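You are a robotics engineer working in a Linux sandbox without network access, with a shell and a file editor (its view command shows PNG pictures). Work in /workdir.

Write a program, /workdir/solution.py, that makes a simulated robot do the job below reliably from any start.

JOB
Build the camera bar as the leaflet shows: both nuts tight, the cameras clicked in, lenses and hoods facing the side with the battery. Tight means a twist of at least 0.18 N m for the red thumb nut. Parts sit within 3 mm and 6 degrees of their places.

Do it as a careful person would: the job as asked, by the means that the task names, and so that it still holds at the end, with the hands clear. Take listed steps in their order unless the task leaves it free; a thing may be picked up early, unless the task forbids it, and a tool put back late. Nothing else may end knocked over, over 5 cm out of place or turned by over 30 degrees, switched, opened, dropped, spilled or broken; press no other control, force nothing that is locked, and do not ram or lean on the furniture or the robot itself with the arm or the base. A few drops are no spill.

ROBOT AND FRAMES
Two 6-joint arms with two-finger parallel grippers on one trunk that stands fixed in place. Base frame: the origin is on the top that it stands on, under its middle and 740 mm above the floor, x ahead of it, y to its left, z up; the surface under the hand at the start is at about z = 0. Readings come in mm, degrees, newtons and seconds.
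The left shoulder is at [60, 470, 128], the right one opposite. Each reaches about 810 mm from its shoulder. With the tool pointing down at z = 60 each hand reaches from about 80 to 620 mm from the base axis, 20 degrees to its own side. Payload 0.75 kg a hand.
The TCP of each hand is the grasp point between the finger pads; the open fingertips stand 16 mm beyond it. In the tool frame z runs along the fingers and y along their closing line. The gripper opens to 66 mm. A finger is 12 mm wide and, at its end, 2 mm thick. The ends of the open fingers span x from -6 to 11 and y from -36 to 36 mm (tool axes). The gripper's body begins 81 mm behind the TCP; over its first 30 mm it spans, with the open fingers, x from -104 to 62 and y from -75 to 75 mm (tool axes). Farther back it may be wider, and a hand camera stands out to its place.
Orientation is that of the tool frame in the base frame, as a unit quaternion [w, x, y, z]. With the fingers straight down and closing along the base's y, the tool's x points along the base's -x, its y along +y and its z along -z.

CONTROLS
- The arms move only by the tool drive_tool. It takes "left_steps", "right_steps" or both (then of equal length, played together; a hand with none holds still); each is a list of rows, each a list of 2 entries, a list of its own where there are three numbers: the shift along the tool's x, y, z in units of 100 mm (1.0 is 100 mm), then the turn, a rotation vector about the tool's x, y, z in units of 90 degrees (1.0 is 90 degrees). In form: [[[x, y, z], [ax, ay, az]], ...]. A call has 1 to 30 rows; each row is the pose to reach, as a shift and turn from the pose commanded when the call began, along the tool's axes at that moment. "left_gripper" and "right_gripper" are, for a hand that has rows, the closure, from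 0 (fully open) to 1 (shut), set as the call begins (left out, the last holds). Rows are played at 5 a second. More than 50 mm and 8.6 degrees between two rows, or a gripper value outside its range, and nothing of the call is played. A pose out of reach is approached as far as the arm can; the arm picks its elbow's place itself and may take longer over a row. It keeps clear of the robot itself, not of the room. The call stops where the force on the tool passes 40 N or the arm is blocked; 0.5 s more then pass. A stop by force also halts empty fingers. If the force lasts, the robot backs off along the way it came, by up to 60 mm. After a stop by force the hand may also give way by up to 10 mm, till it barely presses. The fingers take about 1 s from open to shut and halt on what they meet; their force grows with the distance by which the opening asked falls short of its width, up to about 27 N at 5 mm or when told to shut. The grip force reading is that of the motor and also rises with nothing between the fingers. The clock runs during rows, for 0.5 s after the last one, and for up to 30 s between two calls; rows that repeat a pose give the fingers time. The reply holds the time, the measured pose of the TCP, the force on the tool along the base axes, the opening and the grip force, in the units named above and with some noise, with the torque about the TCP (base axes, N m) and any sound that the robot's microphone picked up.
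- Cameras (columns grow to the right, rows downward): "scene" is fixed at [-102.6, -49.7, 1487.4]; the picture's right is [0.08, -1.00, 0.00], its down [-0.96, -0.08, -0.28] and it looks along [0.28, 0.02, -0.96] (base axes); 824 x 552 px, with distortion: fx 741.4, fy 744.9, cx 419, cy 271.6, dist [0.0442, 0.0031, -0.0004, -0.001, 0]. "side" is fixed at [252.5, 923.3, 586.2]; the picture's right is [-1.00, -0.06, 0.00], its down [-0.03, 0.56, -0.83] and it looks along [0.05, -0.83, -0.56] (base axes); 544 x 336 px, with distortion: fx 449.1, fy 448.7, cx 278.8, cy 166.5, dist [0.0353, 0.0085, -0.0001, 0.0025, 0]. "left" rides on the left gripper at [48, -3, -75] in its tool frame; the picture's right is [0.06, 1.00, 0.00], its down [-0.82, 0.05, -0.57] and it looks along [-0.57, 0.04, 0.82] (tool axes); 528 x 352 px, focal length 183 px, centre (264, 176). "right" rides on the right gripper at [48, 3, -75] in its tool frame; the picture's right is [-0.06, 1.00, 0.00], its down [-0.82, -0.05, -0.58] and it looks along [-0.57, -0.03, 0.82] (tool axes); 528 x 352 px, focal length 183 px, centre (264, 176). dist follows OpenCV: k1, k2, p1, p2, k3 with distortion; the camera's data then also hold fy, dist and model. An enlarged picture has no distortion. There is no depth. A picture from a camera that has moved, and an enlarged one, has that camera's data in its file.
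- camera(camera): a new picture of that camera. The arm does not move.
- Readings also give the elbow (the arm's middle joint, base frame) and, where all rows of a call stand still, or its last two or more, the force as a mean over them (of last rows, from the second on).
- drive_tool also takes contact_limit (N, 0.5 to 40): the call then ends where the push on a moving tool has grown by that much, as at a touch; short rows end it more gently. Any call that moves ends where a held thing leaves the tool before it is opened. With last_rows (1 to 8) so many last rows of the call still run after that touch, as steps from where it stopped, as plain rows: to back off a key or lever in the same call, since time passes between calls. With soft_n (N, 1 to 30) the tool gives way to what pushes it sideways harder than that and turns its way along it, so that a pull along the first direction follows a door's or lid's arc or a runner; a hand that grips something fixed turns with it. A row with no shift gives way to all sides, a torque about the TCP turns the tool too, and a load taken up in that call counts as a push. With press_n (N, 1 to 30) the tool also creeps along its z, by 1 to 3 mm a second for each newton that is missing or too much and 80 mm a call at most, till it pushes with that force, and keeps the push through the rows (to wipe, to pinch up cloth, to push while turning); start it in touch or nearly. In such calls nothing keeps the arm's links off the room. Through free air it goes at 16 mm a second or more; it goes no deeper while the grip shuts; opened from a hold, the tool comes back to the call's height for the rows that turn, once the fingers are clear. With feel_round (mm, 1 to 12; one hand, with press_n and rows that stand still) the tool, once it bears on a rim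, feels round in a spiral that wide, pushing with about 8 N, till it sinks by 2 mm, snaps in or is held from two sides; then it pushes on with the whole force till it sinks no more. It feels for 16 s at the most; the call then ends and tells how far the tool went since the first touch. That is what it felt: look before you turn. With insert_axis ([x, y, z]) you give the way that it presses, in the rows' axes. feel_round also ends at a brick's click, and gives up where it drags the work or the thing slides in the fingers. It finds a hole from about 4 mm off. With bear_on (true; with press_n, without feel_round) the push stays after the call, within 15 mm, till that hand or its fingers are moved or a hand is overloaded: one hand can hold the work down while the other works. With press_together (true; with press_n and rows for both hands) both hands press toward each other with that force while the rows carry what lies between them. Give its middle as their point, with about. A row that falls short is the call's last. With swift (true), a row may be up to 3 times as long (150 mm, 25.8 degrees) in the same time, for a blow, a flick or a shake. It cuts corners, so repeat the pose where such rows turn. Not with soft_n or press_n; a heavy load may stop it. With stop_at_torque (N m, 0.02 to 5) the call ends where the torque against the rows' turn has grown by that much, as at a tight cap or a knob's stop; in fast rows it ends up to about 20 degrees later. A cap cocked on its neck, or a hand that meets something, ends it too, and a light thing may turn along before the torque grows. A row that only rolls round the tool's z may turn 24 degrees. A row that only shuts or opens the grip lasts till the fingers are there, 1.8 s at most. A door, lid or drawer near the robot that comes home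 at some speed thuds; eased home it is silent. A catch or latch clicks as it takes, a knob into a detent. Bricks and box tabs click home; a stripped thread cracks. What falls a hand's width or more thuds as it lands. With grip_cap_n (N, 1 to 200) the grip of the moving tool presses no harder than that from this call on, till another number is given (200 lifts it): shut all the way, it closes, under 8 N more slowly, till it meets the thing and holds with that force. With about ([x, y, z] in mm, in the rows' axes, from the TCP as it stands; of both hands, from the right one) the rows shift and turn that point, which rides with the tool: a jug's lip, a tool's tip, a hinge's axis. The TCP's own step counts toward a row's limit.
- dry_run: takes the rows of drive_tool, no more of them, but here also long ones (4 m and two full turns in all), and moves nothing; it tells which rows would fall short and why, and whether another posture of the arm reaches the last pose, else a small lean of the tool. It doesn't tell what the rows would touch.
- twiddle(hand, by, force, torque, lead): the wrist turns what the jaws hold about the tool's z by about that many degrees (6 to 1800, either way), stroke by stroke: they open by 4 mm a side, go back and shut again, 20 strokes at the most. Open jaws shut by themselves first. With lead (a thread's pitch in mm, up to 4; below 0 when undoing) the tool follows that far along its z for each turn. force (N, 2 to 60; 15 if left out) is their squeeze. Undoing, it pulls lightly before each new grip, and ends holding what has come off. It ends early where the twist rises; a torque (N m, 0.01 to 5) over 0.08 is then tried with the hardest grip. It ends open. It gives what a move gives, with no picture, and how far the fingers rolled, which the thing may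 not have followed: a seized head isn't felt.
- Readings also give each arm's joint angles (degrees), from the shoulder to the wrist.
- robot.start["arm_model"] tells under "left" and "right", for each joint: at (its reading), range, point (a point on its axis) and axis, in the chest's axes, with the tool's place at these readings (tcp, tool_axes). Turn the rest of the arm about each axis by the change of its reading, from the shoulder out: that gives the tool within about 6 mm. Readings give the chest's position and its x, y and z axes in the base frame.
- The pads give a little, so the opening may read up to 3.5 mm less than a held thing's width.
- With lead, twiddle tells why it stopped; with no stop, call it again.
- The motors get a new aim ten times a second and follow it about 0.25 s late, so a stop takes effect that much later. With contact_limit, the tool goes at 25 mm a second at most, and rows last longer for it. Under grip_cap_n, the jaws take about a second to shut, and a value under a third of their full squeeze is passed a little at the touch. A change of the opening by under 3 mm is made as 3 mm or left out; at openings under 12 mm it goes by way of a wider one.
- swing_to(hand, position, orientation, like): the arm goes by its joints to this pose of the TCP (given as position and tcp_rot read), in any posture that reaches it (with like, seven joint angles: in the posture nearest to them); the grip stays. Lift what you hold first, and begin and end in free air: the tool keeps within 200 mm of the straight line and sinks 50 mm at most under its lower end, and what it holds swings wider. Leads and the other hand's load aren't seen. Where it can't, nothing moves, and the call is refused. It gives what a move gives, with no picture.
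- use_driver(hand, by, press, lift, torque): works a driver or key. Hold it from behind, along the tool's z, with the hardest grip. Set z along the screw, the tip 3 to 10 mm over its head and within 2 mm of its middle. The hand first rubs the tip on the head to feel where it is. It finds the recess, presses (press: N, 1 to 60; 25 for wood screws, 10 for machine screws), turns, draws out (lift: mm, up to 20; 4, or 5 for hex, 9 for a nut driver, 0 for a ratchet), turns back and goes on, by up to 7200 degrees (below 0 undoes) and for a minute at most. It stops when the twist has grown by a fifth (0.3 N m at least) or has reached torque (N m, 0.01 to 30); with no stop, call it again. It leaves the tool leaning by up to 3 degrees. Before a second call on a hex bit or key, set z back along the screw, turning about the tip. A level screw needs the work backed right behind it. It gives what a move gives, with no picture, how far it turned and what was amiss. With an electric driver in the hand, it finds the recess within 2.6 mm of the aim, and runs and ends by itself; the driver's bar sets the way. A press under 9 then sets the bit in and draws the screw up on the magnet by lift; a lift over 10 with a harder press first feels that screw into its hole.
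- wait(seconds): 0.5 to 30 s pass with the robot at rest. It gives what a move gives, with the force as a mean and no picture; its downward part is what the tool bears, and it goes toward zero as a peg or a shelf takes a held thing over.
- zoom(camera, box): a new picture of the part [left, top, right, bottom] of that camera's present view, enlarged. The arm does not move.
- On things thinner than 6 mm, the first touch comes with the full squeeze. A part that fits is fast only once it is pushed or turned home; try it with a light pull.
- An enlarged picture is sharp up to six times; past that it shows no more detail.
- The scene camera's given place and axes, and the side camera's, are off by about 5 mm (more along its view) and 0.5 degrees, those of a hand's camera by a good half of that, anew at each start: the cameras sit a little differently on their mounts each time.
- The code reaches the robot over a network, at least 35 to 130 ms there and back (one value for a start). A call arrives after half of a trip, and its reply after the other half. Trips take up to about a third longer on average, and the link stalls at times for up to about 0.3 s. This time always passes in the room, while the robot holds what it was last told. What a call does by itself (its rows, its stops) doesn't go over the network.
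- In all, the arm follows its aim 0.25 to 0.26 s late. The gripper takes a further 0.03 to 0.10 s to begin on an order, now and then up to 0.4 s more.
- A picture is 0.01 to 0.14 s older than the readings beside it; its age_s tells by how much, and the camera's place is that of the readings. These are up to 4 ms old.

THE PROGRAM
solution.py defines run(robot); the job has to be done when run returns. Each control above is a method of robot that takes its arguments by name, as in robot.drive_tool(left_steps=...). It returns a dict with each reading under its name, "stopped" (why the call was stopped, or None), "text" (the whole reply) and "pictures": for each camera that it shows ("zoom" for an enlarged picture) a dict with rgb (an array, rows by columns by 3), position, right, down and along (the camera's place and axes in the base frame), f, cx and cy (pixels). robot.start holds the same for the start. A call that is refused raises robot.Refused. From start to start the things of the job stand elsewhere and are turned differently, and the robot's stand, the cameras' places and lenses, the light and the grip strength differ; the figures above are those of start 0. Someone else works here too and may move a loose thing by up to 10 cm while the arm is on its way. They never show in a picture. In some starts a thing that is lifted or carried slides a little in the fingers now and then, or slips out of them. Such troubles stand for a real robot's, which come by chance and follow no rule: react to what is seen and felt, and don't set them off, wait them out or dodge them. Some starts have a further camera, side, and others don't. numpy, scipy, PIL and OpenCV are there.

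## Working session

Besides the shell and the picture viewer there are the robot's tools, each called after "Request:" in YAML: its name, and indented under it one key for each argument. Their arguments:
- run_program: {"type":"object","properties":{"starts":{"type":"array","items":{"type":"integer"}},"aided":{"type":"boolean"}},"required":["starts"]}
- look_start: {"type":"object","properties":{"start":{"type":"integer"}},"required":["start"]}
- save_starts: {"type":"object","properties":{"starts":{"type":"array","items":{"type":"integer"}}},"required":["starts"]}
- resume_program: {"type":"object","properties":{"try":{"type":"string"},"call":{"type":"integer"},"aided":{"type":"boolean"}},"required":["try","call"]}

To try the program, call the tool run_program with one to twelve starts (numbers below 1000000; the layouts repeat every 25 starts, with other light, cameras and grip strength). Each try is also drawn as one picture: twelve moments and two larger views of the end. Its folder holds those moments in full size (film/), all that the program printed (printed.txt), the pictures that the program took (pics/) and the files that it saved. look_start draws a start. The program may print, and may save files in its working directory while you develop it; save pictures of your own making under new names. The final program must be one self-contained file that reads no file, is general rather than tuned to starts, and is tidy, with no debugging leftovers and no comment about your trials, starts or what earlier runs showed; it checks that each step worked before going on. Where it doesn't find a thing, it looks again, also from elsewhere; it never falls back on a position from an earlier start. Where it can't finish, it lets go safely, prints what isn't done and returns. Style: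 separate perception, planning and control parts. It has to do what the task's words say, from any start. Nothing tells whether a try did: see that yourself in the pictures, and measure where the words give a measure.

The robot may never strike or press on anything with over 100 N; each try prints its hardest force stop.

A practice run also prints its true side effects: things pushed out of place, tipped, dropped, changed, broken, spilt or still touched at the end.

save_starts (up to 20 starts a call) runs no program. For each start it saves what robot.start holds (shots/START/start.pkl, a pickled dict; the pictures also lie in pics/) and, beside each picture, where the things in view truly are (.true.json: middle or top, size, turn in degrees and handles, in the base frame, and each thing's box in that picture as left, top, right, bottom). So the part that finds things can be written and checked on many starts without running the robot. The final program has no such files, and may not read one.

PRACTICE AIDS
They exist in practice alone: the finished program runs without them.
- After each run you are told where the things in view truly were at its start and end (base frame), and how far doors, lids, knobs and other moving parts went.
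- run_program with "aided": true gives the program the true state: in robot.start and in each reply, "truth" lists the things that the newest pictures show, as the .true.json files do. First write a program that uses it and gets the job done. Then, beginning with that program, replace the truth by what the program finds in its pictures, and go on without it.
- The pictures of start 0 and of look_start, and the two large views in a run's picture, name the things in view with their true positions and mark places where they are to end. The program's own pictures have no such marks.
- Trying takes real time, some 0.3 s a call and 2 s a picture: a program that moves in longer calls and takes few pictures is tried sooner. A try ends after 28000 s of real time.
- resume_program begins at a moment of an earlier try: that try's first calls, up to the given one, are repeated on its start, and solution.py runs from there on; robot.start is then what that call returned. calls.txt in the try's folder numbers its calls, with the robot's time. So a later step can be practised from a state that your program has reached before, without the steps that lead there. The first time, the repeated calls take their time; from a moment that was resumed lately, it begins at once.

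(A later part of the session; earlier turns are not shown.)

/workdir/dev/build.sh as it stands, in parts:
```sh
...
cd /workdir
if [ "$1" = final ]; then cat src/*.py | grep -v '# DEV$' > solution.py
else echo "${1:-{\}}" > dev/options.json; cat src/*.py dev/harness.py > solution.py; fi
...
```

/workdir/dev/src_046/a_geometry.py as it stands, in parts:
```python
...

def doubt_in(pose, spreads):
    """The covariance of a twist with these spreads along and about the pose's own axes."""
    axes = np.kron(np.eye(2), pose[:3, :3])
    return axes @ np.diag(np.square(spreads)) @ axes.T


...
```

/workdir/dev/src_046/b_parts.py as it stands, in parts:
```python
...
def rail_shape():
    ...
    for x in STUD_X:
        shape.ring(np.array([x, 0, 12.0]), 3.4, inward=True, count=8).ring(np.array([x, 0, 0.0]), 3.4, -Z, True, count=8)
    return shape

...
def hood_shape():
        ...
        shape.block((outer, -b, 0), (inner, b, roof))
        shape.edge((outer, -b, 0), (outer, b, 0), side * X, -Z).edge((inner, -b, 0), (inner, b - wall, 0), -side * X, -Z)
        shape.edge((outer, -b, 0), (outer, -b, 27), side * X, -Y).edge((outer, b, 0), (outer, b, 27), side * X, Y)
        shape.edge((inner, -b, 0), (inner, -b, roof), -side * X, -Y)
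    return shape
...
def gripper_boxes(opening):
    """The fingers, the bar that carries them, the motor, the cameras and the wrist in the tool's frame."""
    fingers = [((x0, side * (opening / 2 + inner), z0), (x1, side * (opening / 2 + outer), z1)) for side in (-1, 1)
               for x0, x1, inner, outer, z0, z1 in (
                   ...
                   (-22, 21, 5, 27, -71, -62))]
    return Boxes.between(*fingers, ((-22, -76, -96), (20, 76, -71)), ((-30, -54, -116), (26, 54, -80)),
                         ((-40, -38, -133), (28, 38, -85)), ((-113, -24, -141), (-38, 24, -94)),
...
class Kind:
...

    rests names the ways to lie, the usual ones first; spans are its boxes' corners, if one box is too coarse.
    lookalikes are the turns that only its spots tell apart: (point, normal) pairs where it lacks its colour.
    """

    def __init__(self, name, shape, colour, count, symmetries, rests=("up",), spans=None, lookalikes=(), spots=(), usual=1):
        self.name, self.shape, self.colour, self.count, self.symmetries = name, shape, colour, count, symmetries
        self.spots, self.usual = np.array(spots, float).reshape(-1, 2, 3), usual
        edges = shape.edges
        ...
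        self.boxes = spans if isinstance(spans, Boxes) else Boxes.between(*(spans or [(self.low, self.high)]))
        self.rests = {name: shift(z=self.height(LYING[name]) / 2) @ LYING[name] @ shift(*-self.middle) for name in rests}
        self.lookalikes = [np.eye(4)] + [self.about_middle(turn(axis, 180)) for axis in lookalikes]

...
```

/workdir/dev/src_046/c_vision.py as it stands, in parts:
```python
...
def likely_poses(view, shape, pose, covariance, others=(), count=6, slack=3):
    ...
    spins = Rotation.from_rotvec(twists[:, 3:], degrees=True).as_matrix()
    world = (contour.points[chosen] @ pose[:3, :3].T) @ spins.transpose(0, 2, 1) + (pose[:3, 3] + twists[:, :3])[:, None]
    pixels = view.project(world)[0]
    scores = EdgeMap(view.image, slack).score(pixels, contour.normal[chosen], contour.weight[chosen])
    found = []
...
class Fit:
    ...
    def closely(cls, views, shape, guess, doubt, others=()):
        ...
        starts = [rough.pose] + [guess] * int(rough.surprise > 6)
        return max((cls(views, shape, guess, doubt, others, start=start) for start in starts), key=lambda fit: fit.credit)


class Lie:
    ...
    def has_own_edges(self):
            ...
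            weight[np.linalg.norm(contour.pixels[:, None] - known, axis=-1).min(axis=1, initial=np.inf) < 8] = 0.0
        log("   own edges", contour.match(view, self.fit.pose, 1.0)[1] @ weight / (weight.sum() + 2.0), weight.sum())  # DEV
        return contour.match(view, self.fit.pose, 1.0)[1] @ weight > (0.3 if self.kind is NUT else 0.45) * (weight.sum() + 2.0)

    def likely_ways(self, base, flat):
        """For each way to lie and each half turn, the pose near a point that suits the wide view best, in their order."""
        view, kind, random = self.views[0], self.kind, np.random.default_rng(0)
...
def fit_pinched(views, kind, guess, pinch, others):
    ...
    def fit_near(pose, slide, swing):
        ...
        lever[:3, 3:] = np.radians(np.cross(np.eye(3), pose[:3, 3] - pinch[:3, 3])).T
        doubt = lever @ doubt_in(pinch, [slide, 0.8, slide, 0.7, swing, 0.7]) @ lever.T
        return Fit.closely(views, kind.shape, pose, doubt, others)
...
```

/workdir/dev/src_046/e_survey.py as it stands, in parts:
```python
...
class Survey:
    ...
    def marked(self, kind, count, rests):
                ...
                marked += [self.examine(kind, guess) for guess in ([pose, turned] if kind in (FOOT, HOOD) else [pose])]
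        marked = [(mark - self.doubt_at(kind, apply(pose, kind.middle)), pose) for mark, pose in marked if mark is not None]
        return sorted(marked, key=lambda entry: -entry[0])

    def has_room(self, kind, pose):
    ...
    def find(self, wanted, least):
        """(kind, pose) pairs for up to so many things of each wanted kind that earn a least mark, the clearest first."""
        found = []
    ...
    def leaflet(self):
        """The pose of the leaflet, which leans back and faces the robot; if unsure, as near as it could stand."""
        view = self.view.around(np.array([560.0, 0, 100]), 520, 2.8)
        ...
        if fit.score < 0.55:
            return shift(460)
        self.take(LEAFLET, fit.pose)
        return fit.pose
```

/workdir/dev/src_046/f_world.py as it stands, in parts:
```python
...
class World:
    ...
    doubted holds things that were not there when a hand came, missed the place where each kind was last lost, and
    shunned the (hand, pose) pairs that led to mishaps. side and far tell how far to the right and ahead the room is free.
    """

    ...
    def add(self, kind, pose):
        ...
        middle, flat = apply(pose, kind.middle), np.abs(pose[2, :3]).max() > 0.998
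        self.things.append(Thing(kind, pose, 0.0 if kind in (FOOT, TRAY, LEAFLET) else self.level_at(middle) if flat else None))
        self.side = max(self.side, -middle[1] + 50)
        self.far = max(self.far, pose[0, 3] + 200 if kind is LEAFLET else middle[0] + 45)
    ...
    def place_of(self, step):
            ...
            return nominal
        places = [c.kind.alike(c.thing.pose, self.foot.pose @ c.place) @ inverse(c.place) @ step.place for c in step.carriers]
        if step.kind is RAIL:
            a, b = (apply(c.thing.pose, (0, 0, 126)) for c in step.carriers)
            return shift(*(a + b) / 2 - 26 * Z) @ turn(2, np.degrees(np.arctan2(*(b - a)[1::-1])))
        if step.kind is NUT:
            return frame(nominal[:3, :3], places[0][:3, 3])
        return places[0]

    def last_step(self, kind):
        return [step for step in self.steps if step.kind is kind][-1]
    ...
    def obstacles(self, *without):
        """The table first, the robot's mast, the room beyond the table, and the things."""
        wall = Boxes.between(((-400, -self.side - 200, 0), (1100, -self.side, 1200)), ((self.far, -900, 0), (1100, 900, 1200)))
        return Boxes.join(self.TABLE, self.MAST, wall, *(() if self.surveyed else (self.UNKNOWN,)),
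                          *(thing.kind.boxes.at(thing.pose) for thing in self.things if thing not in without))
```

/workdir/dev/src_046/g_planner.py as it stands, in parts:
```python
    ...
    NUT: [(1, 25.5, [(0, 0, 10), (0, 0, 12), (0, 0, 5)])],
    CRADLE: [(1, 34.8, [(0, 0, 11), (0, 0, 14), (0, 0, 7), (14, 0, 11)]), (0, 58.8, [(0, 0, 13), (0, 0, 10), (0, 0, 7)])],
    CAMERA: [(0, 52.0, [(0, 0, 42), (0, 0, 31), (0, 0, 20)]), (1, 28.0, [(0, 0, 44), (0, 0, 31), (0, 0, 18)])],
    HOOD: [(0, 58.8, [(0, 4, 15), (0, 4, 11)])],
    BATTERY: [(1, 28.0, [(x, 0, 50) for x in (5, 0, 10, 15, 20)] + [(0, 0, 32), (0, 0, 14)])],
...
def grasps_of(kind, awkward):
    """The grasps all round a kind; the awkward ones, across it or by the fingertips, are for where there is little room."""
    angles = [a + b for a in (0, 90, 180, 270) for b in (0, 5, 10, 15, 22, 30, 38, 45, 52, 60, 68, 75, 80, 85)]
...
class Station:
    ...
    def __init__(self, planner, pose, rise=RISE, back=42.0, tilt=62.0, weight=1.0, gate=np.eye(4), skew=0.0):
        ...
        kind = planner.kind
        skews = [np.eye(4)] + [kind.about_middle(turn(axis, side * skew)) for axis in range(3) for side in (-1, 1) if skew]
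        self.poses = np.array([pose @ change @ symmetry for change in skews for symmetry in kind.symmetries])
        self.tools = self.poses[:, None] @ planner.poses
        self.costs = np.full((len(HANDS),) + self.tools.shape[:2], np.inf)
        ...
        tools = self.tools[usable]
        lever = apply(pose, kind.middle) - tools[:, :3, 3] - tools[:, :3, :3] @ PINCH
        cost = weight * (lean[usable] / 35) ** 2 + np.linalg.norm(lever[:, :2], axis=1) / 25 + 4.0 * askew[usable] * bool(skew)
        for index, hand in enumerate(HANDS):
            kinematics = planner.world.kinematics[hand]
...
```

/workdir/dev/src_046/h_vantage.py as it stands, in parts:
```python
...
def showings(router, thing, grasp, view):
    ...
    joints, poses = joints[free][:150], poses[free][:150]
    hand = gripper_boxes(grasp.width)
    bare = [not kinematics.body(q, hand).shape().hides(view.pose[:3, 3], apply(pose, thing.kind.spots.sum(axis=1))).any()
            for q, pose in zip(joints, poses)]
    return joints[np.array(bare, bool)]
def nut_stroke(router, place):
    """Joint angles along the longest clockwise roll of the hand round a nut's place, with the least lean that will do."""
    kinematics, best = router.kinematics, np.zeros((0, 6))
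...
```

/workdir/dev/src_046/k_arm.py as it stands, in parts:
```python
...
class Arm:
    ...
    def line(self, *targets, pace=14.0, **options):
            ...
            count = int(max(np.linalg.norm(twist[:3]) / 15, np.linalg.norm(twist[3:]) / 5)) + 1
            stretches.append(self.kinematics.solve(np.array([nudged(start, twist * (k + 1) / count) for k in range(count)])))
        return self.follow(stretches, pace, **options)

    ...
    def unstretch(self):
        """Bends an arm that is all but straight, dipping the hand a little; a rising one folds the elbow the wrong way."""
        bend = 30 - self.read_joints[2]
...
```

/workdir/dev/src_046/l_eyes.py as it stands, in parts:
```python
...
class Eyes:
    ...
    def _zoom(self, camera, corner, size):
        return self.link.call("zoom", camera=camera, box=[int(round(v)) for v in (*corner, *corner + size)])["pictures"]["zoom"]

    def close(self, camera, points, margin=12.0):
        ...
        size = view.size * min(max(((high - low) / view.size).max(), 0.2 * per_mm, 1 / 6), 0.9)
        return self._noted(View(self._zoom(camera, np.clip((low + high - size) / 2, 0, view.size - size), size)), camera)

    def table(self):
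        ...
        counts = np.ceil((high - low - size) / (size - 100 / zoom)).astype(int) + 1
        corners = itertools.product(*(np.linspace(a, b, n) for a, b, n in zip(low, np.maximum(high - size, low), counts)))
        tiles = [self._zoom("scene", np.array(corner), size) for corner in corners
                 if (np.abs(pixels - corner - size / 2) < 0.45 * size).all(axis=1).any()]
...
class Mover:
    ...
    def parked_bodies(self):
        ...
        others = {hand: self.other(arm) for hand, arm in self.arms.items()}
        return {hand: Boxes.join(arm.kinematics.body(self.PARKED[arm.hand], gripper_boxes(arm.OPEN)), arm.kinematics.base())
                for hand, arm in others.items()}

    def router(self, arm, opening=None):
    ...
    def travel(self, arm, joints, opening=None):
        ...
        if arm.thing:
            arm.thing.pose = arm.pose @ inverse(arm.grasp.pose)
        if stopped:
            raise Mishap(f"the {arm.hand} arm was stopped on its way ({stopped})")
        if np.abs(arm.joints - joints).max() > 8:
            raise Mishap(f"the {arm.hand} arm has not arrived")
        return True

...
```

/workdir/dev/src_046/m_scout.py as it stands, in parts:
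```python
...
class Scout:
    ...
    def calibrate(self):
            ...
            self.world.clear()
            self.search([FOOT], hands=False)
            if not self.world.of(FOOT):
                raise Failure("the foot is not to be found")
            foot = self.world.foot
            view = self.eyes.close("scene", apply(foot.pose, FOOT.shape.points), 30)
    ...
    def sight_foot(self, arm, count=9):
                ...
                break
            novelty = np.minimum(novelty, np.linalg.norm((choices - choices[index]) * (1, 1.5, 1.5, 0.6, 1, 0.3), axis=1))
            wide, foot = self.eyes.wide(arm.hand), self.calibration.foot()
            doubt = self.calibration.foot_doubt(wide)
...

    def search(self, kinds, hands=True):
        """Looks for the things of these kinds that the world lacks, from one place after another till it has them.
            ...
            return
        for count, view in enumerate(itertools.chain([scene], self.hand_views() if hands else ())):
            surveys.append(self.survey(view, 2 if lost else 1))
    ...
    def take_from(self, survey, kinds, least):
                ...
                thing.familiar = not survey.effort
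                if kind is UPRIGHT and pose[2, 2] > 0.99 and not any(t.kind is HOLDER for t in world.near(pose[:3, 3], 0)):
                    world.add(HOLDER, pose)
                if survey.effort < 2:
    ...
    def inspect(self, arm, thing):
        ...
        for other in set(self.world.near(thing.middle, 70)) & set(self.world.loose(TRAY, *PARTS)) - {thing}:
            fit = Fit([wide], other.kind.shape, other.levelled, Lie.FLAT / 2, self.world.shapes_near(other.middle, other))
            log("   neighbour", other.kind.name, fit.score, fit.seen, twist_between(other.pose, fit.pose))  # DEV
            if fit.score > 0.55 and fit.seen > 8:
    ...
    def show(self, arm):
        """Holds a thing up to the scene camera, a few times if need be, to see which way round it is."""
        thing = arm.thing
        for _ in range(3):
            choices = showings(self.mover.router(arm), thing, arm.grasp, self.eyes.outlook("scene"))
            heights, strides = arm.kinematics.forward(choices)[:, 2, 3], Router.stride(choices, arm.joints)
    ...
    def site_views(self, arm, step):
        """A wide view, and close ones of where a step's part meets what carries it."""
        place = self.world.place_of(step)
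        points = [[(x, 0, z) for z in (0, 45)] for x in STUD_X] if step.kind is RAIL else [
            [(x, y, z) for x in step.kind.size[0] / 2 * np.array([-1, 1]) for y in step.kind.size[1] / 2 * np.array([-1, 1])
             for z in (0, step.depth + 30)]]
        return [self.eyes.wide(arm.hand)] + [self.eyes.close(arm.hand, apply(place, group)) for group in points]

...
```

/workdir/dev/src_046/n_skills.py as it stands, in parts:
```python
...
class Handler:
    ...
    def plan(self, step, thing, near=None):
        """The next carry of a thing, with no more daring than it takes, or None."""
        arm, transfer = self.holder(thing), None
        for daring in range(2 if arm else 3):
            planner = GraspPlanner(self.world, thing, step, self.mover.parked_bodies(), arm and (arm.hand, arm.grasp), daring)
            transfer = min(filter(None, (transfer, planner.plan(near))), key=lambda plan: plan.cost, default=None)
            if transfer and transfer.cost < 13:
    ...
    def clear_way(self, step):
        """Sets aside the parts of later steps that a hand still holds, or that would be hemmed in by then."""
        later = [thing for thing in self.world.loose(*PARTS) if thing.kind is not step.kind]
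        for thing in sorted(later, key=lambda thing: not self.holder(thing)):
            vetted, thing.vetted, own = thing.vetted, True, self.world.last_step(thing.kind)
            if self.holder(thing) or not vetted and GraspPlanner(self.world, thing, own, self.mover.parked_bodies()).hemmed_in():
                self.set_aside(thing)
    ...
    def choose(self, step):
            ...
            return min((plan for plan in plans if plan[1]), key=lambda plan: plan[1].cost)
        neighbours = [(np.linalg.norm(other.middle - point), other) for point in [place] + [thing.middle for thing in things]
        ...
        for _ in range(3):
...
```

```bash
cd /workdir && cat > /tmp/tidy.py <<'EOF'
import re, glob
exec(open('dev/ed.py').read())
sub('a_geometry', '''def doubt_in(pose, spreads):
    """The covariance of a twist with these spreads along and about the pose's own axes."""
    axes = np.kron(np.eye(2), pose[:3, :3])
    return axes @ np.diag(np.square(spreads)) @ axes.T
''', '''def is_near(a, b, distance, angle):
    """Whether two poses are less than a distance and an angle apart."""
    return bool(np.less(gap_between(a, b), (distance, angle)).all())


def doubt_of(*spreads):
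    """The covariance of a twist with these spreads along and about the base's axes."""
    return np.diag(np.square(spreads, dtype=float))


def doubt_in(pose, *spreads):
    """The covariance of a twist with these spreads along and about the pose's own axes."""
    axes = np.kron(np.eye(2), pose[:3, :3])
    return axes @ doubt_of(*spreads) @ axes.T
''')
sub('c_vision', 'doubt_in(pinch, [slide, 0.8, slide, 0.7, swing, 0.7])', 'doubt_in(pinch, slide, 0.8, slide, 0.7, swing, 0.7)')
for f in glob.glob('src/*.py'):
    s = open(f).read()
    s = re.sub(r'np\.diag\(\[([^\[\]]*)\]\) \*\* 2', r'doubt_of(\1)', s)
    if 'a_geometry' not in f:
        s = re.sub(r'np\.less\(gap_between\((.*?)\), \(([\d., ]+)\)\)\.all\(\)', r'is_near(\1, \2)', s)
    open(f, 'w').write(s)

sub('b_parts', '''        shape.ring(np.array([x, 0, 12.0]), 3.4, inward=True, count=8).ring(np.array([x, 0, 0.0]), 3.4, -Z, True, count=8)
''', '''        shape.ring(x * X + 12 * Z, 3.4, inward=True, count=8).ring(x * X, 3.4, -Z, inward=True, count=8)
''')
sub('b_parts', '''        shape.edge((outer, -b, 0), (outer, b, 0), side * X, -Z).edge((inner, -b, 0), (inner, b - wall, 0), -side * X, -Z)
''', '''        shape.edge((outer, -b, 0), (outer, b, 0), side * X, -Z)
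        shape.edge((inner, -b, 0), (inner, b - wall, 0), -side * X, -Z)
''')
between('b_parts', '''    fingers = [((x0, side''', '''    return Boxes.between(*fingers''', '''    slices = ((-6, 9.5, 0, 4.5, 11, 16), (-8, 11, 0.5, 7, 6, 11), (-10, 12, 1, 10, 0, 6), (-14, 15, 1.5, 15, -10, 0),
              (-18, 18, 2.5, 20, -20, -10), (-24, 24, 3.5, 26.5, -35, -20), (-30, 30, 5, 27, -62, -35),
              (-22, 21, 5, 27, -71, -62))
    fingers = [((x0, side * (opening / 2 + inner), z0), (x1, side * (opening / 2 + outer), z1))
               for side in (-1, 1) for x0, x1, inner, outer, z0, z1 in slices]
''')
sub('b_parts', '''    def __init__(self, name, shape, colour, count, symmetries, rests=("up",), spans=None, lookalikes=(), spots=(), usual=1):
''', '''    def __init__(self, name, shape, colour, count, symmetries, rests=("up",), spans=None, lookalikes=(), spots=(),
                 usual=1):
''')
sub('b_parts', '''    rests names the ways to lie, the usual ones first; spans are its boxes' corners, if one box is too coarse.
''', '''    rests names the ways to lie, so many usual ones first; spans are its boxes' corners, if one box is too coarse.
''')
sub('b_parts', '''        self.rests = {name: shift(z=self.height(LYING[name]) / 2) @ LYING[name] @ shift(*-self.middle) for name in rests}
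''', '''        self.rests = {way: shift(z=self.height(LYING[way]) / 2) @ LYING[way] @ shift(*-self.middle) for way in rests}
''')
sub('c_vision', '''    world = (contour.points[chosen] @ pose[:3, :3].T) @ spins.transpose(0, 2, 1) + (pose[:3, 3] + twists[:, :3])[:, None]
    pixels = view.project(world)[0]
''', '''    spun = (contour.points[chosen] @ pose[:3, :3].T) @ spins.transpose(0, 2, 1)
    pixels = view.project(spun + (pose[:3, 3] + twists[:, :3])[:, None])[0]
''')
sub('c_vision', '''        return max((cls(views, shape, guess, doubt, others, start=start) for start in starts), key=lambda fit: fit.credit)
''', '''        return max((cls(views, shape, guess, doubt, others, start=start) for start in starts),
                   key=lambda fit: fit.credit)
''')
sub('c_vision', '''        log("   own edges", contour.match(view, self.fit.pose, 1.0)[1] @ weight / (weight.sum() + 2.0), weight.sum())  # DEV
        return contour.match(view, self.fit.pose, 1.0)[1] @ weight > (0.3 if self.kind is NUT else 0.45) * (weight.sum() + 2.0)
''', '''        share = contour.match(view, self.fit.pose, 1.0)[1] @ weight / (weight.sum() + 2.0)
        log("   own edges", share, weight.sum())  # DEV
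        return share > (0.3 if self.kind is NUT else 0.45)
''')
sub('c_vision', '''the pose near a point that suits the wide view best, in their order."""''', '''the pose near a point that suits the wide view, the best first."""''')
sub('e_survey', '''        marked = [(mark - self.doubt_at(kind, apply(pose, kind.middle)), pose) for mark, pose in marked if mark is not None]
''', '''        marked = [(mark - self.doubt_at(kind, apply(pose, kind.middle)), pose)
                  for mark, pose in marked if mark is not None]
''')
sub('e_survey', '''of each wanted kind that earn a least mark, the clearest first."""''', '''of each wanted kind that earn a least mark, best first."""''')
sub('e_survey', '''which leans back and faces the robot; if unsure, as near as it could stand."""''', '''which leans back and faces the robot from the far side of the table."""''')
sub('e_survey', '''            return shift(460)
''', '''            raise Mishap("the leaflet is not to be seen")
''')
sub('f_world', '''    shunned the (hand, pose) pairs that led to mishaps. side and far tell how far to the right and ahead the room is free.
''', '''    shunned the (hand, pose) pairs that led to mishaps. The room is free up to side on the right and far ahead.
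''')
sub('f_world', '''        self.things.append(Thing(kind, pose, 0.0 if kind in (FOOT, TRAY, LEAFLET) else self.level_at(middle) if flat else None))
''', '''        level = 0.0 if kind in (FOOT, TRAY, LEAFLET) else self.level_at(middle) if flat else None
        self.things.append(Thing(kind, pose, level))
''')
sub('f_world', '''        places = [c.kind.alike(c.thing.pose, self.foot.pose @ c.place) @ inverse(c.place) @ step.place for c in step.carriers]
        if step.kind is RAIL:
            a, b = (apply(c.thing.pose, (0, 0, 126)) for c in step.carriers)
            return shift(*(a + b) / 2 - 26 * Z) @ turn(2, np.degrees(np.arctan2(*(b - a)[1::-1])))
        if step.kind is NUT:
            return frame(nominal[:3, :3], places[0][:3, 3])
        return places[0]
''', '''        if step.kind is RAIL:
            a, b = (apply(carrier.thing.pose, (0, 0, 126)) for carrier in step.carriers)
            return shift(*(a + b) / 2 - 26 * Z) @ turn(2, np.degrees(np.arctan2(*(b - a)[1::-1])))
        carrier = step.carriers[0]
        seat = carrier.kind.alike(carrier.thing.pose, self.foot.pose @ carrier.place)
        place = seat @ inverse(carrier.place) @ step.place
        return frame(nominal[:3, :3], place[:3, 3]) if step.kind is NUT else place
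''')
sub('f_world', '''        wall = Boxes.between(((-400, -self.side - 200, 0), (1100, -self.side, 1200)), ((self.far, -900, 0), (1100, 900, 1200)))
''', '''        wall = Boxes.between(((-400, -self.side - 200, 0), (1100, -self.side, 1200)),
                             ((self.far, -900, 0), (1100, 900, 1200)))
''')
sub('g_planner', '''    CRADLE: [(1, 34.8, [(0, 0, 11), (0, 0, 14), (0, 0, 7), (14, 0, 11)]), (0, 58.8, [(0, 0, 13), (0, 0, 10), (0, 0, 7)])],
''', '''    CRADLE: [(1, 34.8, [(0, 0, 11), (0, 0, 14), (0, 0, 7), (14, 0, 11)]),
             (0, 58.8, [(0, 0, 13), (0, 0, 10), (0, 0, 7)])],
''')
sub('g_planner', '''across it or by the fingertips, are for where there is little room."""''', '''across it or by the fingertips, are for tight spots."""''')
sub('g_planner', '''        skews = [np.eye(4)] + [kind.about_middle(turn(axis, side * skew)) for axis in range(3) for side in (-1, 1) if skew]
        self.poses = np.array([pose @ change @ symmetry for change in skews for symmetry in kind.symmetries])
''', '''        skews = [kind.about_middle(turn(axis, side * skew)) for axis in range(3) for side in (-1, 1) if skew]
        self.poses = np.array([pose @ change @ same for change in [np.eye(4), *skews] for same in kind.symmetries])
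''')
sub('g_planner', '''        lever = apply(pose, kind.middle) - tools[:, :3, 3] - tools[:, :3, :3] @ PINCH
        cost = weight * (lean[usable] / 35) ** 2 + np.linalg.norm(lever[:, :2], axis=1) / 25 + 4.0 * askew[usable] * bool(skew)
''', '''        lever = np.linalg.norm((apply(pose, kind.middle) - tools[:, :3, 3] - tools[:, :3, :3] @ PINCH)[:, :2], axis=1)
        cost = weight * (lean[usable] / 35) ** 2 + lever / 25 + 4.0 * askew[usable] * bool(skew)
''')
sub('h_vantage', '''    hand = gripper_boxes(grasp.width)
    bare = [not kinematics.body(q, hand).shape().hides(view.pose[:3, 3], apply(pose, thing.kind.spots.sum(axis=1))).any()
''', '''    hand, spots = gripper_boxes(grasp.width), thing.kind.spots.sum(axis=1)
    bare = [not kinematics.body(q, hand).shape().hides(view.pose[:3, 3], apply(pose, spots)).any()
''')
sub('h_vantage', '''round a nut's place, with the least lean that will do."""''', '''round a nut's place, leaning no more than it must."""''')
sub('k_arm', '''            stretches.append(self.kinematics.solve(np.array([nudged(start, twist * (k + 1) / count) for k in range(count)])))
''', '''            poses = [nudged(start, twist * (k + 1) / count) for k in range(count)]
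            stretches.append(self.kinematics.solve(np.array(poses)))
''')
sub('k_arm', '''"""Bends an arm that is all but straight, dipping the hand a little; a rising one folds the elbow the wrong way."""''',
    '''"""Bends an arm that is all but straight; the hand dips a little, lest the elbow fold the wrong way."""''')
sub('l_eyes', '''        return self.link.call("zoom", camera=camera, box=[int(round(v)) for v in (*corner, *corner + size)])["pictures"]["zoom"]
''', '''        box = [int(round(edge)) for edge in (*corner, *corner + size)]
        return self.link.call("zoom", camera=camera, box=box)["pictures"]["zoom"]
''')
sub('l_eyes', '''        return self._noted(View(self._zoom(camera, np.clip((low + high - size) / 2, 0, view.size - size), size)), camera)
''', '''        corner = np.clip((low + high - size) / 2, 0, view.size - size)
        return self._noted(View(self._zoom(camera, corner, size)), camera)
''')
sub('l_eyes', '''        corners = itertools.product(*(np.linspace(a, b, n) for a, b, n in zip(low, np.maximum(high - size, low), counts)))
''', '''        corners = itertools.product(*map(np.linspace, low, np.maximum(high - size, low), counts))
''')
sub('l_eyes', '''        return {hand: Boxes.join(arm.kinematics.body(self.PARKED[arm.hand], gripper_boxes(arm.OPEN)), arm.kinematics.base())
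                for hand, arm in others.items()}
''', '''        return {hand: Boxes.join(arm.kinematics.body(self.PARKED[arm.hand], gripper_boxes(arm.OPEN)),
                                 arm.kinematics.base()) for hand, arm in others.items()}
''')
sub('m_scout', '''            self.search([FOOT], hands=False)
            if not self.world.of(FOOT):
                raise Failure("the foot is not to be found")
''', '''            self.search([FOOT])
            if not self.world.of(FOOT):
                raise Mishap("the foot is not to be found")
''')
sub('m_scout', 'def search(self, kinds, hands=True):', 'def search(self, kinds):')
sub('m_scout', 'itertools.chain([scene], self.hand_views() if hands else ())', 'itertools.chain([scene], self.hand_views())')
sub('m_scout', '''            novelty = np.minimum(novelty, np.linalg.norm((choices - choices[index]) * (1, 1.5, 1.5, 0.6, 1, 0.3), axis=1))
''', '''            apart = np.linalg.norm((choices - choices[index]) * (1, 1.5, 1.5, 0.6, 1, 0.3), axis=1)
            novelty = np.minimum(novelty, apart)
''')
sub('m_scout', '''                if kind is UPRIGHT and pose[2, 2] > 0.99 and not any(t.kind is HOLDER for t in world.near(pose[:3, 3], 0)):
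''', '''                beside = [other.kind for other in world.near(pose[:3, 3], 0)]
                if kind is UPRIGHT and pose[2, 2] > 0.99 and HOLDER not in beside:
''')
sub('m_scout', '''            fit = Fit([wide], other.kind.shape, other.levelled, Lie.FLAT / 2, self.world.shapes_near(other.middle, other))
''', '''            around = self.world.shapes_near(other.middle, other)
            fit = Fit([wide], other.kind.shape, other.levelled, Lie.FLAT / 2, around)
''')
sub('m_scout', '''        arm.thing.pose = arm.pose @ inverse(arm.grasp.pose)
        views = [self.eyes.wide(arm.hand), self.eyes.close(arm.hand, apply(arm.thing.pose, arm.thing.kind.shape.points))]
        self.find_held(arm, views)
        keep_picture(views[-1], [(arm.thing.kind.shape, arm.thing.pose)], "held")  # DEV
        return self.vote_held(arm, views[-1], arm.thing.pose)
''', '''        thing, arm.thing.pose = arm.thing, arm.pose @ inverse(arm.grasp.pose)
        views = [self.eyes.wide(arm.hand), self.eyes.close(arm.hand, apply(thing.pose, thing.kind.shape.points))]
        self.find_held(arm, views)
        keep_picture(views[-1], [(thing.kind.shape, thing.pose)], "held")  # DEV
        return self.vote_held(arm, views[-1], thing.pose)
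''')
sub('m_scout', '''        thing, arm.thing.pose = arm.thing, arm.pose @ inverse(arm.grasp.pose)
''', '''        thing = arm.thing
        thing.pose = arm.pose @ inverse(arm.grasp.pose)
''')
sub('m_scout', '''            fit = Fit.closely([view.around(thing.middle, 80, 0.7), view], thing.kind.shape, thing.pose, doubt_of(5, 5, 4, 1, 1, 1))
''', '''            views = [view.around(thing.middle, 80, 0.7), view]
            fit = Fit.closely(views, thing.kind.shape, thing.pose, doubt_of(5, 5, 4, 1, 1, 1))
''')
sub('m_scout', '''        doubt = doubt_of(1.2, 1.2, 0.1, 0.05, 0.05, 0.05)
        fit = Fit.closely(views, stud_shape(112), upright.pose, doubt, [(nut.kind.shape, nut.pose) for nut in self.world.of(NUT)])
''', '''        nuts = [(nut.kind.shape, nut.pose) for nut in self.world.of(NUT)]
        fit = Fit.closely(views, stud_shape(112), upright.pose, doubt_of(1.2, 1.2, 0.1, 0.05, 0.05, 0.05), nuts)
''')
between('m_scout', '''        place = self.world.place_of(step)
        points = [[''', '''        return [self.eyes.wide(arm.hand)] +''', '''        place, (a, b, _) = self.world.place_of(step), step.kind.size / 2
        if step.kind is RAIL:
            points = [[(x, 0, 0), (x, 0, 45)] for x in STUD_X]
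        else:
            points = [list(itertools.product((-a, a), (-b, b), (0, step.depth + 30)))]
''')
sub('n_skills', '''        arm, transfer = self.holder(thing), None
        for daring in range(2 if arm else 3):
            planner = GraspPlanner(self.world, thing, step, self.mover.parked_bodies(), arm and (arm.hand, arm.grasp), daring)
''', '''        arm, parked, transfer = self.holder(thing), self.mover.parked_bodies(), None
        for daring in range(2 if arm else 3):
            planner = GraspPlanner(self.world, thing, step, parked, arm and (arm.hand, arm.grasp), daring)
''')
sub('n_skills', '''        later = [thing for thing in self.world.loose(*PARTS) if thing.kind is not step.kind]
        for thing in sorted''', '''        later = [thing for thing in self.world.loose(*PARTS) if thing.kind is not step.kind]
        parked = self.mover.parked_bodies()
        for thing in sorted''')
sub('n_skills', 'GraspPlanner(self.world, thing, own, self.mover.parked_bodies()).hemmed_in()', 'GraspPlanner(self.world, thing, own, parked).hemmed_in()')
sub('n_skills', '''        neighbours = [(np.linalg.norm(other.middle - point), other) for point in [place] + [thing.middle for thing in things]
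                      for other in''', '''        points = [place] + [thing.middle for thing in things]
        neighbours = [(np.linalg.norm(other.middle - point), other) for point in points
                      for other in''')
sub('n_skills', '''        target = targets[np.where(arm.kinematics.room(joints) > 0, self.mover.router(arm).clearance(joints, 9.0), -99).argmax()]
''', '''        clearances = self.mover.router(arm).clearance(joints, 9.0)
        target = targets[np.where(arm.kinematics.room(joints) > 0, clearances, -99).argmax()]
''')
sub('n_skills', '''            good = (arm.kinematics.room(joints) > -2) & (router.clearance(joints) > min(router.clearance(arm.joints), 3.0) - 1)
''', '''            least = min(router.clearance(arm.joints), 3.0) - 1
            good = (arm.kinematics.room(joints) > -2) & (router.clearance(joints) > least)
''')
sub('n_skills', '''over the place, but with a nut so far back that the stud shows, if it can."""''', '''over the place, or with a nut so far back that the stud shows."""''')
sub('n_skills', '''        self.handler.move(arm, shift(z={NUT: 4, BATTERY: 0}.get(step.kind, -4)) @ seat @ arm.grasp.pose, pace=5, free=False)
''', '''        above = {NUT: 4, BATTERY: 0}.get(step.kind, -4)
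        self.handler.move(arm, shift(z=above) @ seat @ arm.grasp.pose, pace=5, free=False)
''')
sub('n_skills', '''till the twist is ample or the fingers slip; tells whether it was enough."""''', '''till the twist is ample or the fingers slip; tells if it was enough."""''')
EOF
python3 /tmp/tidy.py && awk 'length>120 && !/# DEV$/ {print FILENAME":"FNR":"$0}' src/*.py; dev/build.sh final; diff -r dev/src_046 src | grep '^>' | grep -E 'is_near|doubt_of' | cut -c1-140
```

```text
3055 solution.py
> def is_near(a, b, distance, angle):
> def doubt_of(*spreads):
>     return axes @ doubt_of(*spreads) @ axes.T
>     FLAT = doubt_of(4.0, 4.0, 0.6, 0.25, 0.25, 4.0)
>     ASKEW = doubt_of(4.0, 4.0, 6.0, 10.0, 10.0, 6.0)
>     JITTER = doubt_of(0.25, 0.25, 0.3, 0.08, 0.08, 0.06)
>             fit = Fit([view], kind.shape, pose, doubt_of(6, 6, 0.2, 0.05, 0.05, 6), reaches=(7, 4, 2.5))
>             fit = Fit.anywhere(view, kind.shape, shift(z=5) @ pose, doubt_of(7, 7, 4, 12, 12, 10), count=4)
>         fit = Fit.anywhere(view, LEAFLET.shape, shift(500), doubt_of(50, 70, 4, 0.3, 0.5, 2), count=8)
>     STANDING = doubt_of(2.0, 2.0, 0.8, 0.3, 0.3, 1.0)
>     SLIDING = doubt_of(0.5, 0.5, 0.1, 0.15, 0.15, 0.4)
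>             before = Fit([view], FOOT.shape, foot.pose, doubt_of(5, 5, 10, 0.7, 0.7, 2))
>             after = Fit([later], FOOT.shape, before.pose, doubt_of(5, 5, 0.5, 0.1, 0.1, 2))
>             if all(seen) and after.score > 0.8 * before.score and is_near(before.pose, after.pose, 1.0, 0.5):
>             fit = Fit.anywhere(around, shape, world.foot.levelled, doubt_of(spread, spread, 1, 0.2, 0.2, spread / 4))
>         return not is_near(guess, fit.pose, 12, 14)
>             fit = Fit.closely(views, thing.kind.shape, thing.pose, doubt_of(5, 5, 4, 1, 1, 1))
>         fit = Fit.closely(views, stud_shape(112), upright.pose, doubt_of(1.2, 1.2, 0.1, 0.05, 0.05, 0.05), nuts)
>         fits = [Fit.closely(views, thing.kind.shape, guess, doubt_of(1.5, 1.5, 3.0, 2.0, 2.0, 2.0), others)
>             if transfer.hand == arm.hand and is_near(tool, transfer.start @ transfer.grasp.pose, 12, 12):
>         return not is_near(grasp.pose, arm.grasp.pose, 3, 5)
>         if step.kind in (RECORDER, BATTERY) and is_near(entry, thing.pose, 12, 14):
```

```bash
cd /workdir && dev/build.sh '{"pictures":true}' && export OMP_NUM_THREADS=1 && timeout 500 python3 dev/plansim.py 0 1 2>&1 | tail -8; cat dev/options.json; df -h /workdir | tail -1
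```

```text
3219 solution.py
0 [366. -39.] 3 aside-cam aside-cam n33/0 n33/11 cra1 cam1 rec1 bat1 44s
{"pictures":true}
/dev/vda        252G   22G   60G  27% /
```

Request:
run_program:
  starts: [19,20,21,22,23,24]

```text
start 19: the program ran to its end; ended at 1933 s after 1045 calls; force stops 0; side effects: none; picture: runs/047_start19/film.png
truly, at the start (base frame, mm): camera bar foot middle [340.0, -50.0, 20.0], turned -87.0 degrees; upright middle [385.0, 383.0, 67.0], turned -93.0 degrees; upright middle [381.0, 319.0, 67.0], turned -93.0 degrees; camera rail middle [451.0, 279.0, 15.0], turned -93.0 degrees; camera cradle middle [203.0, 83.0, 10.0], turned 88.0 degrees; sun hood middle [377.0, -242.0, 18.0], turned -28.0 degrees; camera cradle middle [328.0, -562.0, 10.0], turned 165.0 degrees; sun hood middle [389.0, -356.0, 18.0], turned -29.0 degrees; camera cradle middle [103.0, -283.0, 10.0], turned -135.0 degrees; sun hood middle [342.0, -444.0, 18.0], turned 137.0 degrees; bar battery middle [367.0, 474.0, 32.0], turned -135.0 degrees; green recorder middle [537.0, 286.0, 14.0], turned -60.0 degrees; red thumb nut middle [336.0, 308.0, 12.0], turned -94.0 degrees; red thumb nut middle [466.0, 49.0, 8.0], turned -115.0 degrees; bar camera middle [194.0, -131.0, 14.0], turned 114.0 degrees; bar camera middle [297.0, -262.0, 18.0], turned -13.0 degrees
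truly, at the end (base frame, mm): camera bar foot middle [340.0, -50.0, 20.0], turned -87.0 degrees; upright middle [372.0, 8.0, 77.0], turned -178.0 degrees; upright middle [379.0, -104.0, 77.0], turned 2.0 degrees; camera rail middle [376.0, -48.0, 124.0], turned 94.0 degrees; camera cradle middle [369.0, 62.0, 136.0], turned 94.0 degrees; sun hood middle [375.0, -159.0, 189.0], turned -87.0 degrees; camera cradle middle [376.0, -48.0, 136.0], turned -86.0 degrees; sun hood middle [368.0, -48.0, 189.0], turned -86.0 degrees; camera cradle middle [383.0, -158.0, 136.0], turned -86.0 degrees; sun hood middle [361.0, 61.0, 189.0], turned -87.0 degrees; bar battery middle [306.0, 9.0, 46.0], turned 3.0 degrees; green recorder middle [314.0, -111.0, 28.0], turned 93.0 degrees; red thumb nut middle [372.0, 8.0, 133.0], turned -33.0 degrees; red thumb nut middle [379.0, -104.0, 133.0], turned -95.0 degrees; bar camera middle [376.0, -48.0, 168.0], turned -86.0 degrees; bar camera middle [383.0, -158.0, 168.0], turned -87.0 degrees

start 20: the program ran to its end; ended at 1904 s after 1076 calls; force stops 0; side effects: none; picture: runs/047_start20/film.png
truly, at the start (base frame, mm): camera bar foot middle [289.0, 8.0, 20.0], turned -90.0 degrees; upright middle [340.0, 415.0, 67.0], turned -90.0 degrees; upright middle [340.0, 350.0, 67.0], turned -90.0 degrees; camera rail middle [412.0, 315.0, 15.0], turned -90.0 degrees; camera cradle middle [334.0, -191.0, 14.0], turned 62.0 degrees; sun hood middle [570.0, -329.0, 14.0], turned 31.0 degrees; camera cradle middle [292.0, -509.0, 10.0], turned -70.0 degrees; sun hood middle [285.0, -310.0, 18.0], turned 73.0 degrees; camera cradle middle [133.0, -68.0, 10.0], turned -26.0 degrees; sun hood middle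 [395.0, -304.0, 18.0], turned 86.0 degrees; bar battery middle [271.0, 530.0, 32.0], turned 50.0 degrees; green recorder middle [9.0, 196.0, 14.0], turned -98.0 degrees; red thumb nut middle [294.0, 359.0, 12.0], turned -117.0 degrees; red thumb nut middle [432.0, -32.0, 8.0], turned 119.0 degrees; bar camera middle [413.0, 79.0, 14.0], turned -148.0 degrees; bar camera middle [225.0, -388.0, 18.0], turned 115.0 degrees
truly, at the end (base frame, mm): camera bar foot middle [289.0, 8.0, 20.0], turned -90.0 degrees; upright middle [325.0, 63.0, 77.0], turned -92.0 degrees; upright middle [325.0, -48.0, 77.0], turned 178.0 degrees; camera rail middle [325.0, 8.0, 124.0], turned 90.0 degrees; camera cradle middle [326.0, -102.0, 136.0], turned 90.0 degrees; sun hood middle [318.0, -102.0, 189.0], turned -90.0 degrees; camera cradle middle [325.0, 8.0, 136.0], turned -90.0 degrees; sun hood middle [317.0, 118.0, 189.0], turned -91.0 degrees; camera cradle middle [324.0, 118.0, 136.0], turned 90.0 degrees; sun hood middle [317.0, 8.0, 189.0], turned -90.0 degrees; bar battery middle [259.0, 68.0, 46.0], turned 0.0 degrees; green recorder middle [260.0, -52.0, 28.0], turned -90.0 degrees; red thumb nut middle [325.0, 63.0, 133.0], turned 142.0 degrees; red thumb nut middle [325.0, -48.0, 133.0], turned -71.0 degrees; bar camera middle [324.0, 118.0, 168.0], turned -90.0 degrees; bar camera middle [325.0, 8.0, 168.0], turned -90.0 degrees

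start 21: the program ran to its end; ended at 1823 s after 1004 calls; force stops 0; side effects: none; picture: runs/047_start21/film.png
truly, at the start (base frame, mm): camera bar foot middle [330.0, -4.0, 20.0], turned 162.0 degrees; upright middle [362.0, 372.0, 67.0], turned -88.0 degrees; upright middle [364.0, 307.0, 67.0], turned -88.0 degrees; camera rail middle [437.0, 274.0, 15.0], turned -88.0 degrees; camera cradle middle [382.0, -159.0, 10.0], turned 102.0 degrees; sun hood middle [177.0, -190.0, 14.0], turned -127.0 degrees; camera cradle middle [458.0, -353.0, 14.0], turned -119.0 degrees; sun hood middle [365.0, -345.0, 18.0], turned -90.0 degrees; camera cradle middle [96.0, -252.0, 10.0], turned 92.0 degrees; sun hood middle [337.0, -569.0, 14.0], turned 161.0 degrees; bar battery middle [240.0, 316.0, 36.0], turned -26.0 degrees; green recorder middle [267.0, 199.0, 18.0], turned -88.0 degrees; red thumb nut middle [322.0, 260.0, 12.0], turned 48.0 degrees; red thumb nut middle [368.0, 172.0, 12.0], turned -88.0 degrees; bar camera middle [550.0, -363.0, 14.0], turned 166.0 degrees; bar camera middle [297.0, -420.0, 18.0], turned 1.0 degrees
truly, at the end (base frame, mm): camera bar foot middle [330.0, -4.0, 20.0], turned 162.0 degrees; upright middle [372.0, -55.0, 77.0], turned 71.0 degrees; upright middle [266.0, -20.0, 77.0], turned -20.0 degrees; camera rail middle [319.0, -38.0, 124.0], turned 162.0 degrees; camera cradle middle [320.0, -38.0, 136.0], turned 162.0 degrees; sun hood middle [321.0, -31.0, 189.0], turned 162.0 degrees; camera cradle middle [424.0, -71.0, 136.0], turned -19.0 degrees; sun hood middle [426.0, -64.0, 189.0], turned 161.0 degrees; camera cradle middle [215.0, -5.0, 136.0], turned 162.0 degrees; sun hood middle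 [218.0, 3.0, 189.0], turned 162.0 degrees; bar battery middle [396.0, 7.0, 46.0], turned -108.0 degrees; green recorder middle [282.0, 42.0, 28.0], turned 161.0 degrees; red thumb nut middle [266.0, -20.0, 133.0], turned -143.0 degrees; red thumb nut middle [372.0, -55.0, 133.0], turned -6.0 degrees; bar camera middle [215.0, -5.0, 168.0], turned 162.0 degrees; bar camera middle [320.0, -38.0, 168.0], turned 162.0 degrees

start 22: the program ran to its end; ended at 2251 s after 1267 calls; force stops 1, the hardest at 40 N; side effects: none; picture: runs/047_start22/film.png
truly, at the start (base frame, mm): camera bar foot middle [335.0, -40.0, 20.0], turned -90.0 degrees; upright middle [348.0, 388.0, 67.0], turned -92.0 degrees; upright middle [346.0, 323.0, 67.0], turned -92.0 degrees; camera rail middle [416.0, 285.0, 15.0], turned -92.0 degrees; camera cradle middle [566.0, -468.0, 10.0], turned 174.0 degrees; sun hood middle [189.0, -124.0, 14.0], turned -169.0 degrees; camera cradle middle [271.0, -324.0, 14.0], turned -10.0 degrees; sun hood middle [374.0, -312.0, 18.0], turned 27.0 degrees; camera cradle middle [352.0, -425.0, 14.0], turned -159.0 degrees; sun hood middle [224.0, -560.0, 14.0], turned -112.0 degrees; bar battery middle [77.0, 113.0, 32.0], turned 113.0 degrees; green recorder middle [231.0, 364.0, 18.0], turned -178.0 degrees; red thumb nut middle [329.0, 265.0, 12.0], turned -178.0 degrees; red thumb nut middle [256.0, 281.0, 12.0], turned 98.0 degrees; bar camera middle [186.0, -320.0, 14.0], turned -85.0 degrees; bar camera middle [463.0, 14.0, 14.0], turned -122.0 degrees
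truly, at the end (base frame, mm): camera bar foot middle [387.0, -43.0, 20.0], turned -68.0 degrees; upright middle [442.0, -81.0, 77.0], turned 21.0 degrees; upright middle [399.0, 22.0, 77.0], turned -159.0 degrees; camera rail middle [421.0, -28.0, 124.0], turned -67.0 degrees; camera cradle middle [378.0, 73.0, 136.0], turned -67.0 degrees; sun hood middle [371.0, 69.0, 189.0], turned -67.0 degrees; camera cradle middle [420.0, -28.0, 136.0], turned -67.0 degrees; sun hood middle [457.0, -132.0, 189.0], turned -67.0 degrees; camera cradle middle [463.0, -130.0, 136.0], turned -68.0 degrees; sun hood middle [413.0, -31.0, 189.0], turned -67.0 degrees; bar battery middle [336.0, 1.0, 46.0], turned 22.0 degrees; green recorder middle [384.0, -109.0, 28.0], turned -68.0 degrees; red thumb nut middle [399.0, 22.0, 133.0], turned 111.0 degrees; red thumb nut middle [442.0, -81.0, 133.0], turned -59.0 degrees; bar camera middle [463.0, -130.0, 168.0], turned -68.0 degrees; bar camera middle [378.0, 73.0, 168.0], turned -67.0 degrees
Trying again: the left arm has not arrived.
Trying again: the left arm was stopped on its way (stopped in row 7 (left hand): the force on the tool passed its limit at 40 N (the readings are from after the stop); the commanded pose is now the measured one).
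Trying again: the upright cannot be taken as it lies.

start 23: the program ran to its end; ended at 2121 s after 1222 calls; force stops 0; side effects: none; picture: runs/047_start23/film.png
truly, at the start (base frame, mm): camera bar foot middle [331.0, 2.0, 20.0], turned -12.0 degrees; upright middle [390.0, 365.0, 67.0], turned -90.0 degrees; upright middle [390.0, 300.0, 67.0], turned -90.0 degrees; camera rail middle [462.0, 265.0, 15.0], turned -90.0 degrees; camera cradle middle [236.0, -578.0, 10.0], turned -156.0 degrees; sun hood middle [191.0, -259.0, 14.0], turned 90.0 degrees; camera cradle middle [306.0, -145.0, 10.0], turned 176.0 degrees; sun hood middle [312.0, -351.0, 18.0], turned -116.0 degrees; camera cradle middle [298.0, -239.0, 14.0], turned 110.0 degrees; sun hood middle [461.0, -367.0, 18.0], turned 3.0 degrees; bar battery middle [309.0, 293.0, 36.0], turned 54.0 degrees; green recorder middle [290.0, 195.0, 18.0], turned -90.0 degrees; red thumb nut middle [390.0, 225.0, 12.0], turned -90.0 degrees; red thumb nut middle [125.0, 293.0, 8.0], turned -90.0 degrees; bar camera middle [394.0, -141.0, 14.0], turned -107.0 degrees; bar camera middle [54.0, -135.0, 14.0], turned 30.0 degrees
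truly, at the end (base frame, mm): camera bar foot middle [331.0, 2.0, 20.0], turned -12.0 degrees; upright middle [285.0, 49.0, 77.0], turned 77.0 degrees; upright middle [393.0, 26.0, 77.0], turned 78.0 degrees; camera rail middle [339.0, 38.0, 124.0], turned 168.0 degrees; camera cradle middle [446.0, 16.0, 136.0], turned 168.0 degrees; sun hood middle [444.0, 10.0, 189.0], turned -12.0 degrees; camera cradle middle [231.0, 61.0, 136.0], turned -12.0 degrees; sun hood middle [229.0, 54.0, 189.0], turned -12.0 degrees; camera cradle middle [338.0, 38.0, 136.0], turned -12.0 degrees; sun hood middle [337.0, 31.0, 189.0], turned -13.0 degrees; bar battery middle [267.0, -15.0, 46.0], turned 78.0 degrees; green recorder middle [384.0, -37.0, 28.0], turned -12.0 degrees; red thumb nut middle [285.0, 49.0, 133.0], turned -64.0 degrees; red thumb nut middle [393.0, 26.0, 133.0], turned 159.0 degrees; bar camera middle [338.0, 38.0, 168.0], turned -13.0 degrees; bar camera middle [231.0, 61.0, 168.0], turned -12.0 degrees
Trying again: the hood is not as it was.
Trying again: the hood is not as it was.

start 24: the program ran to its end; ended at 2163 s after 1231 calls; force stops 0; side effects: none; picture: runs/047_start24/film.png
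truly, at the start (base frame, mm): camera bar foot middle [314.0, -17.0, 20.0], turned 6.0 degrees; upright middle [377.0, 351.0, 67.0], turned -92.0 degrees; upright middle [376.0, 286.0, 67.0], turned -92.0 degrees; camera rail middle [447.0, 249.0, 15.0], turned -92.0 degrees; camera cradle middle [396.0, -141.0, 10.0], turned 5.0 degrees; sun hood middle [309.0, -164.0, 14.0], turned 92.0 degrees; camera cradle middle [279.0, -296.0, 14.0], turned 9.0 degrees; sun hood middle [373.0, -362.0, 18.0], turned 88.0 degrees; camera cradle middle [158.0, -344.0, 10.0], turned 167.0 degrees; sun hood middle [451.0, -429.0, 18.0], turned 13.0 degrees; bar battery middle [247.0, 340.0, 36.0], turned -155.0 degrees; green recorder middle [310.0, 171.0, 18.0], turned -159.0 degrees; red thumb nut middle [325.0, 277.0, 12.0], turned 2.0 degrees; red thumb nut middle [233.0, 95.0, 8.0], turned -97.0 degrees; bar camera middle [139.0, -204.0, 14.0], turned -9.0 degrees; bar camera middle [534.0, -365.0, 14.0], turned -180.0 degrees
truly, at the end (base frame, mm): camera bar foot middle [314.0, -17.0, 20.0], turned 6.0 degrees; upright middle [366.0, 25.0, 77.0], turned 95.0 degrees; upright middle [255.0, 13.0, 77.0], turned 95.0 degrees; camera rail middle [311.0, 20.0, 124.0], turned -174.0 degrees; camera cradle middle [202.0, 8.0, 136.0], turned 6.0 degrees; sun hood middle [202.0, 1.0, 189.0], turned 6.0 degrees; camera cradle middle [311.0, 20.0, 136.0], turned -174.0 degrees; sun hood middle [420.0, 24.0, 189.0], turned 6.0 degrees; camera cradle middle [420.0, 31.0, 136.0], turned 6.0 degrees; sun hood middle [311.0, 13.0, 189.0], turned 6.0 degrees; bar battery middle [258.0, -54.0, 46.0], turned 96.0 degrees; green recorder middle [377.0, -38.0, 28.0], turned 6.0 degrees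; red thumb nut middle [255.0, 13.0, 133.0], turned 76.0 degrees; red thumb nut middle [366.0, 25.0, 133.0], turned -34.0 degrees; bar camera middle [311.0, 20.0, 168.0], turned 6.0 degrees; bar camera middle [202.0, 8.0, 168.0], turned 6.0 degrees
Trying again: the hood has slid in the hand.
Trying again: the right hand was stopped (stopped in row 9 (right hand): the held thing left the tool; the commanded pose is now the measured one).
```

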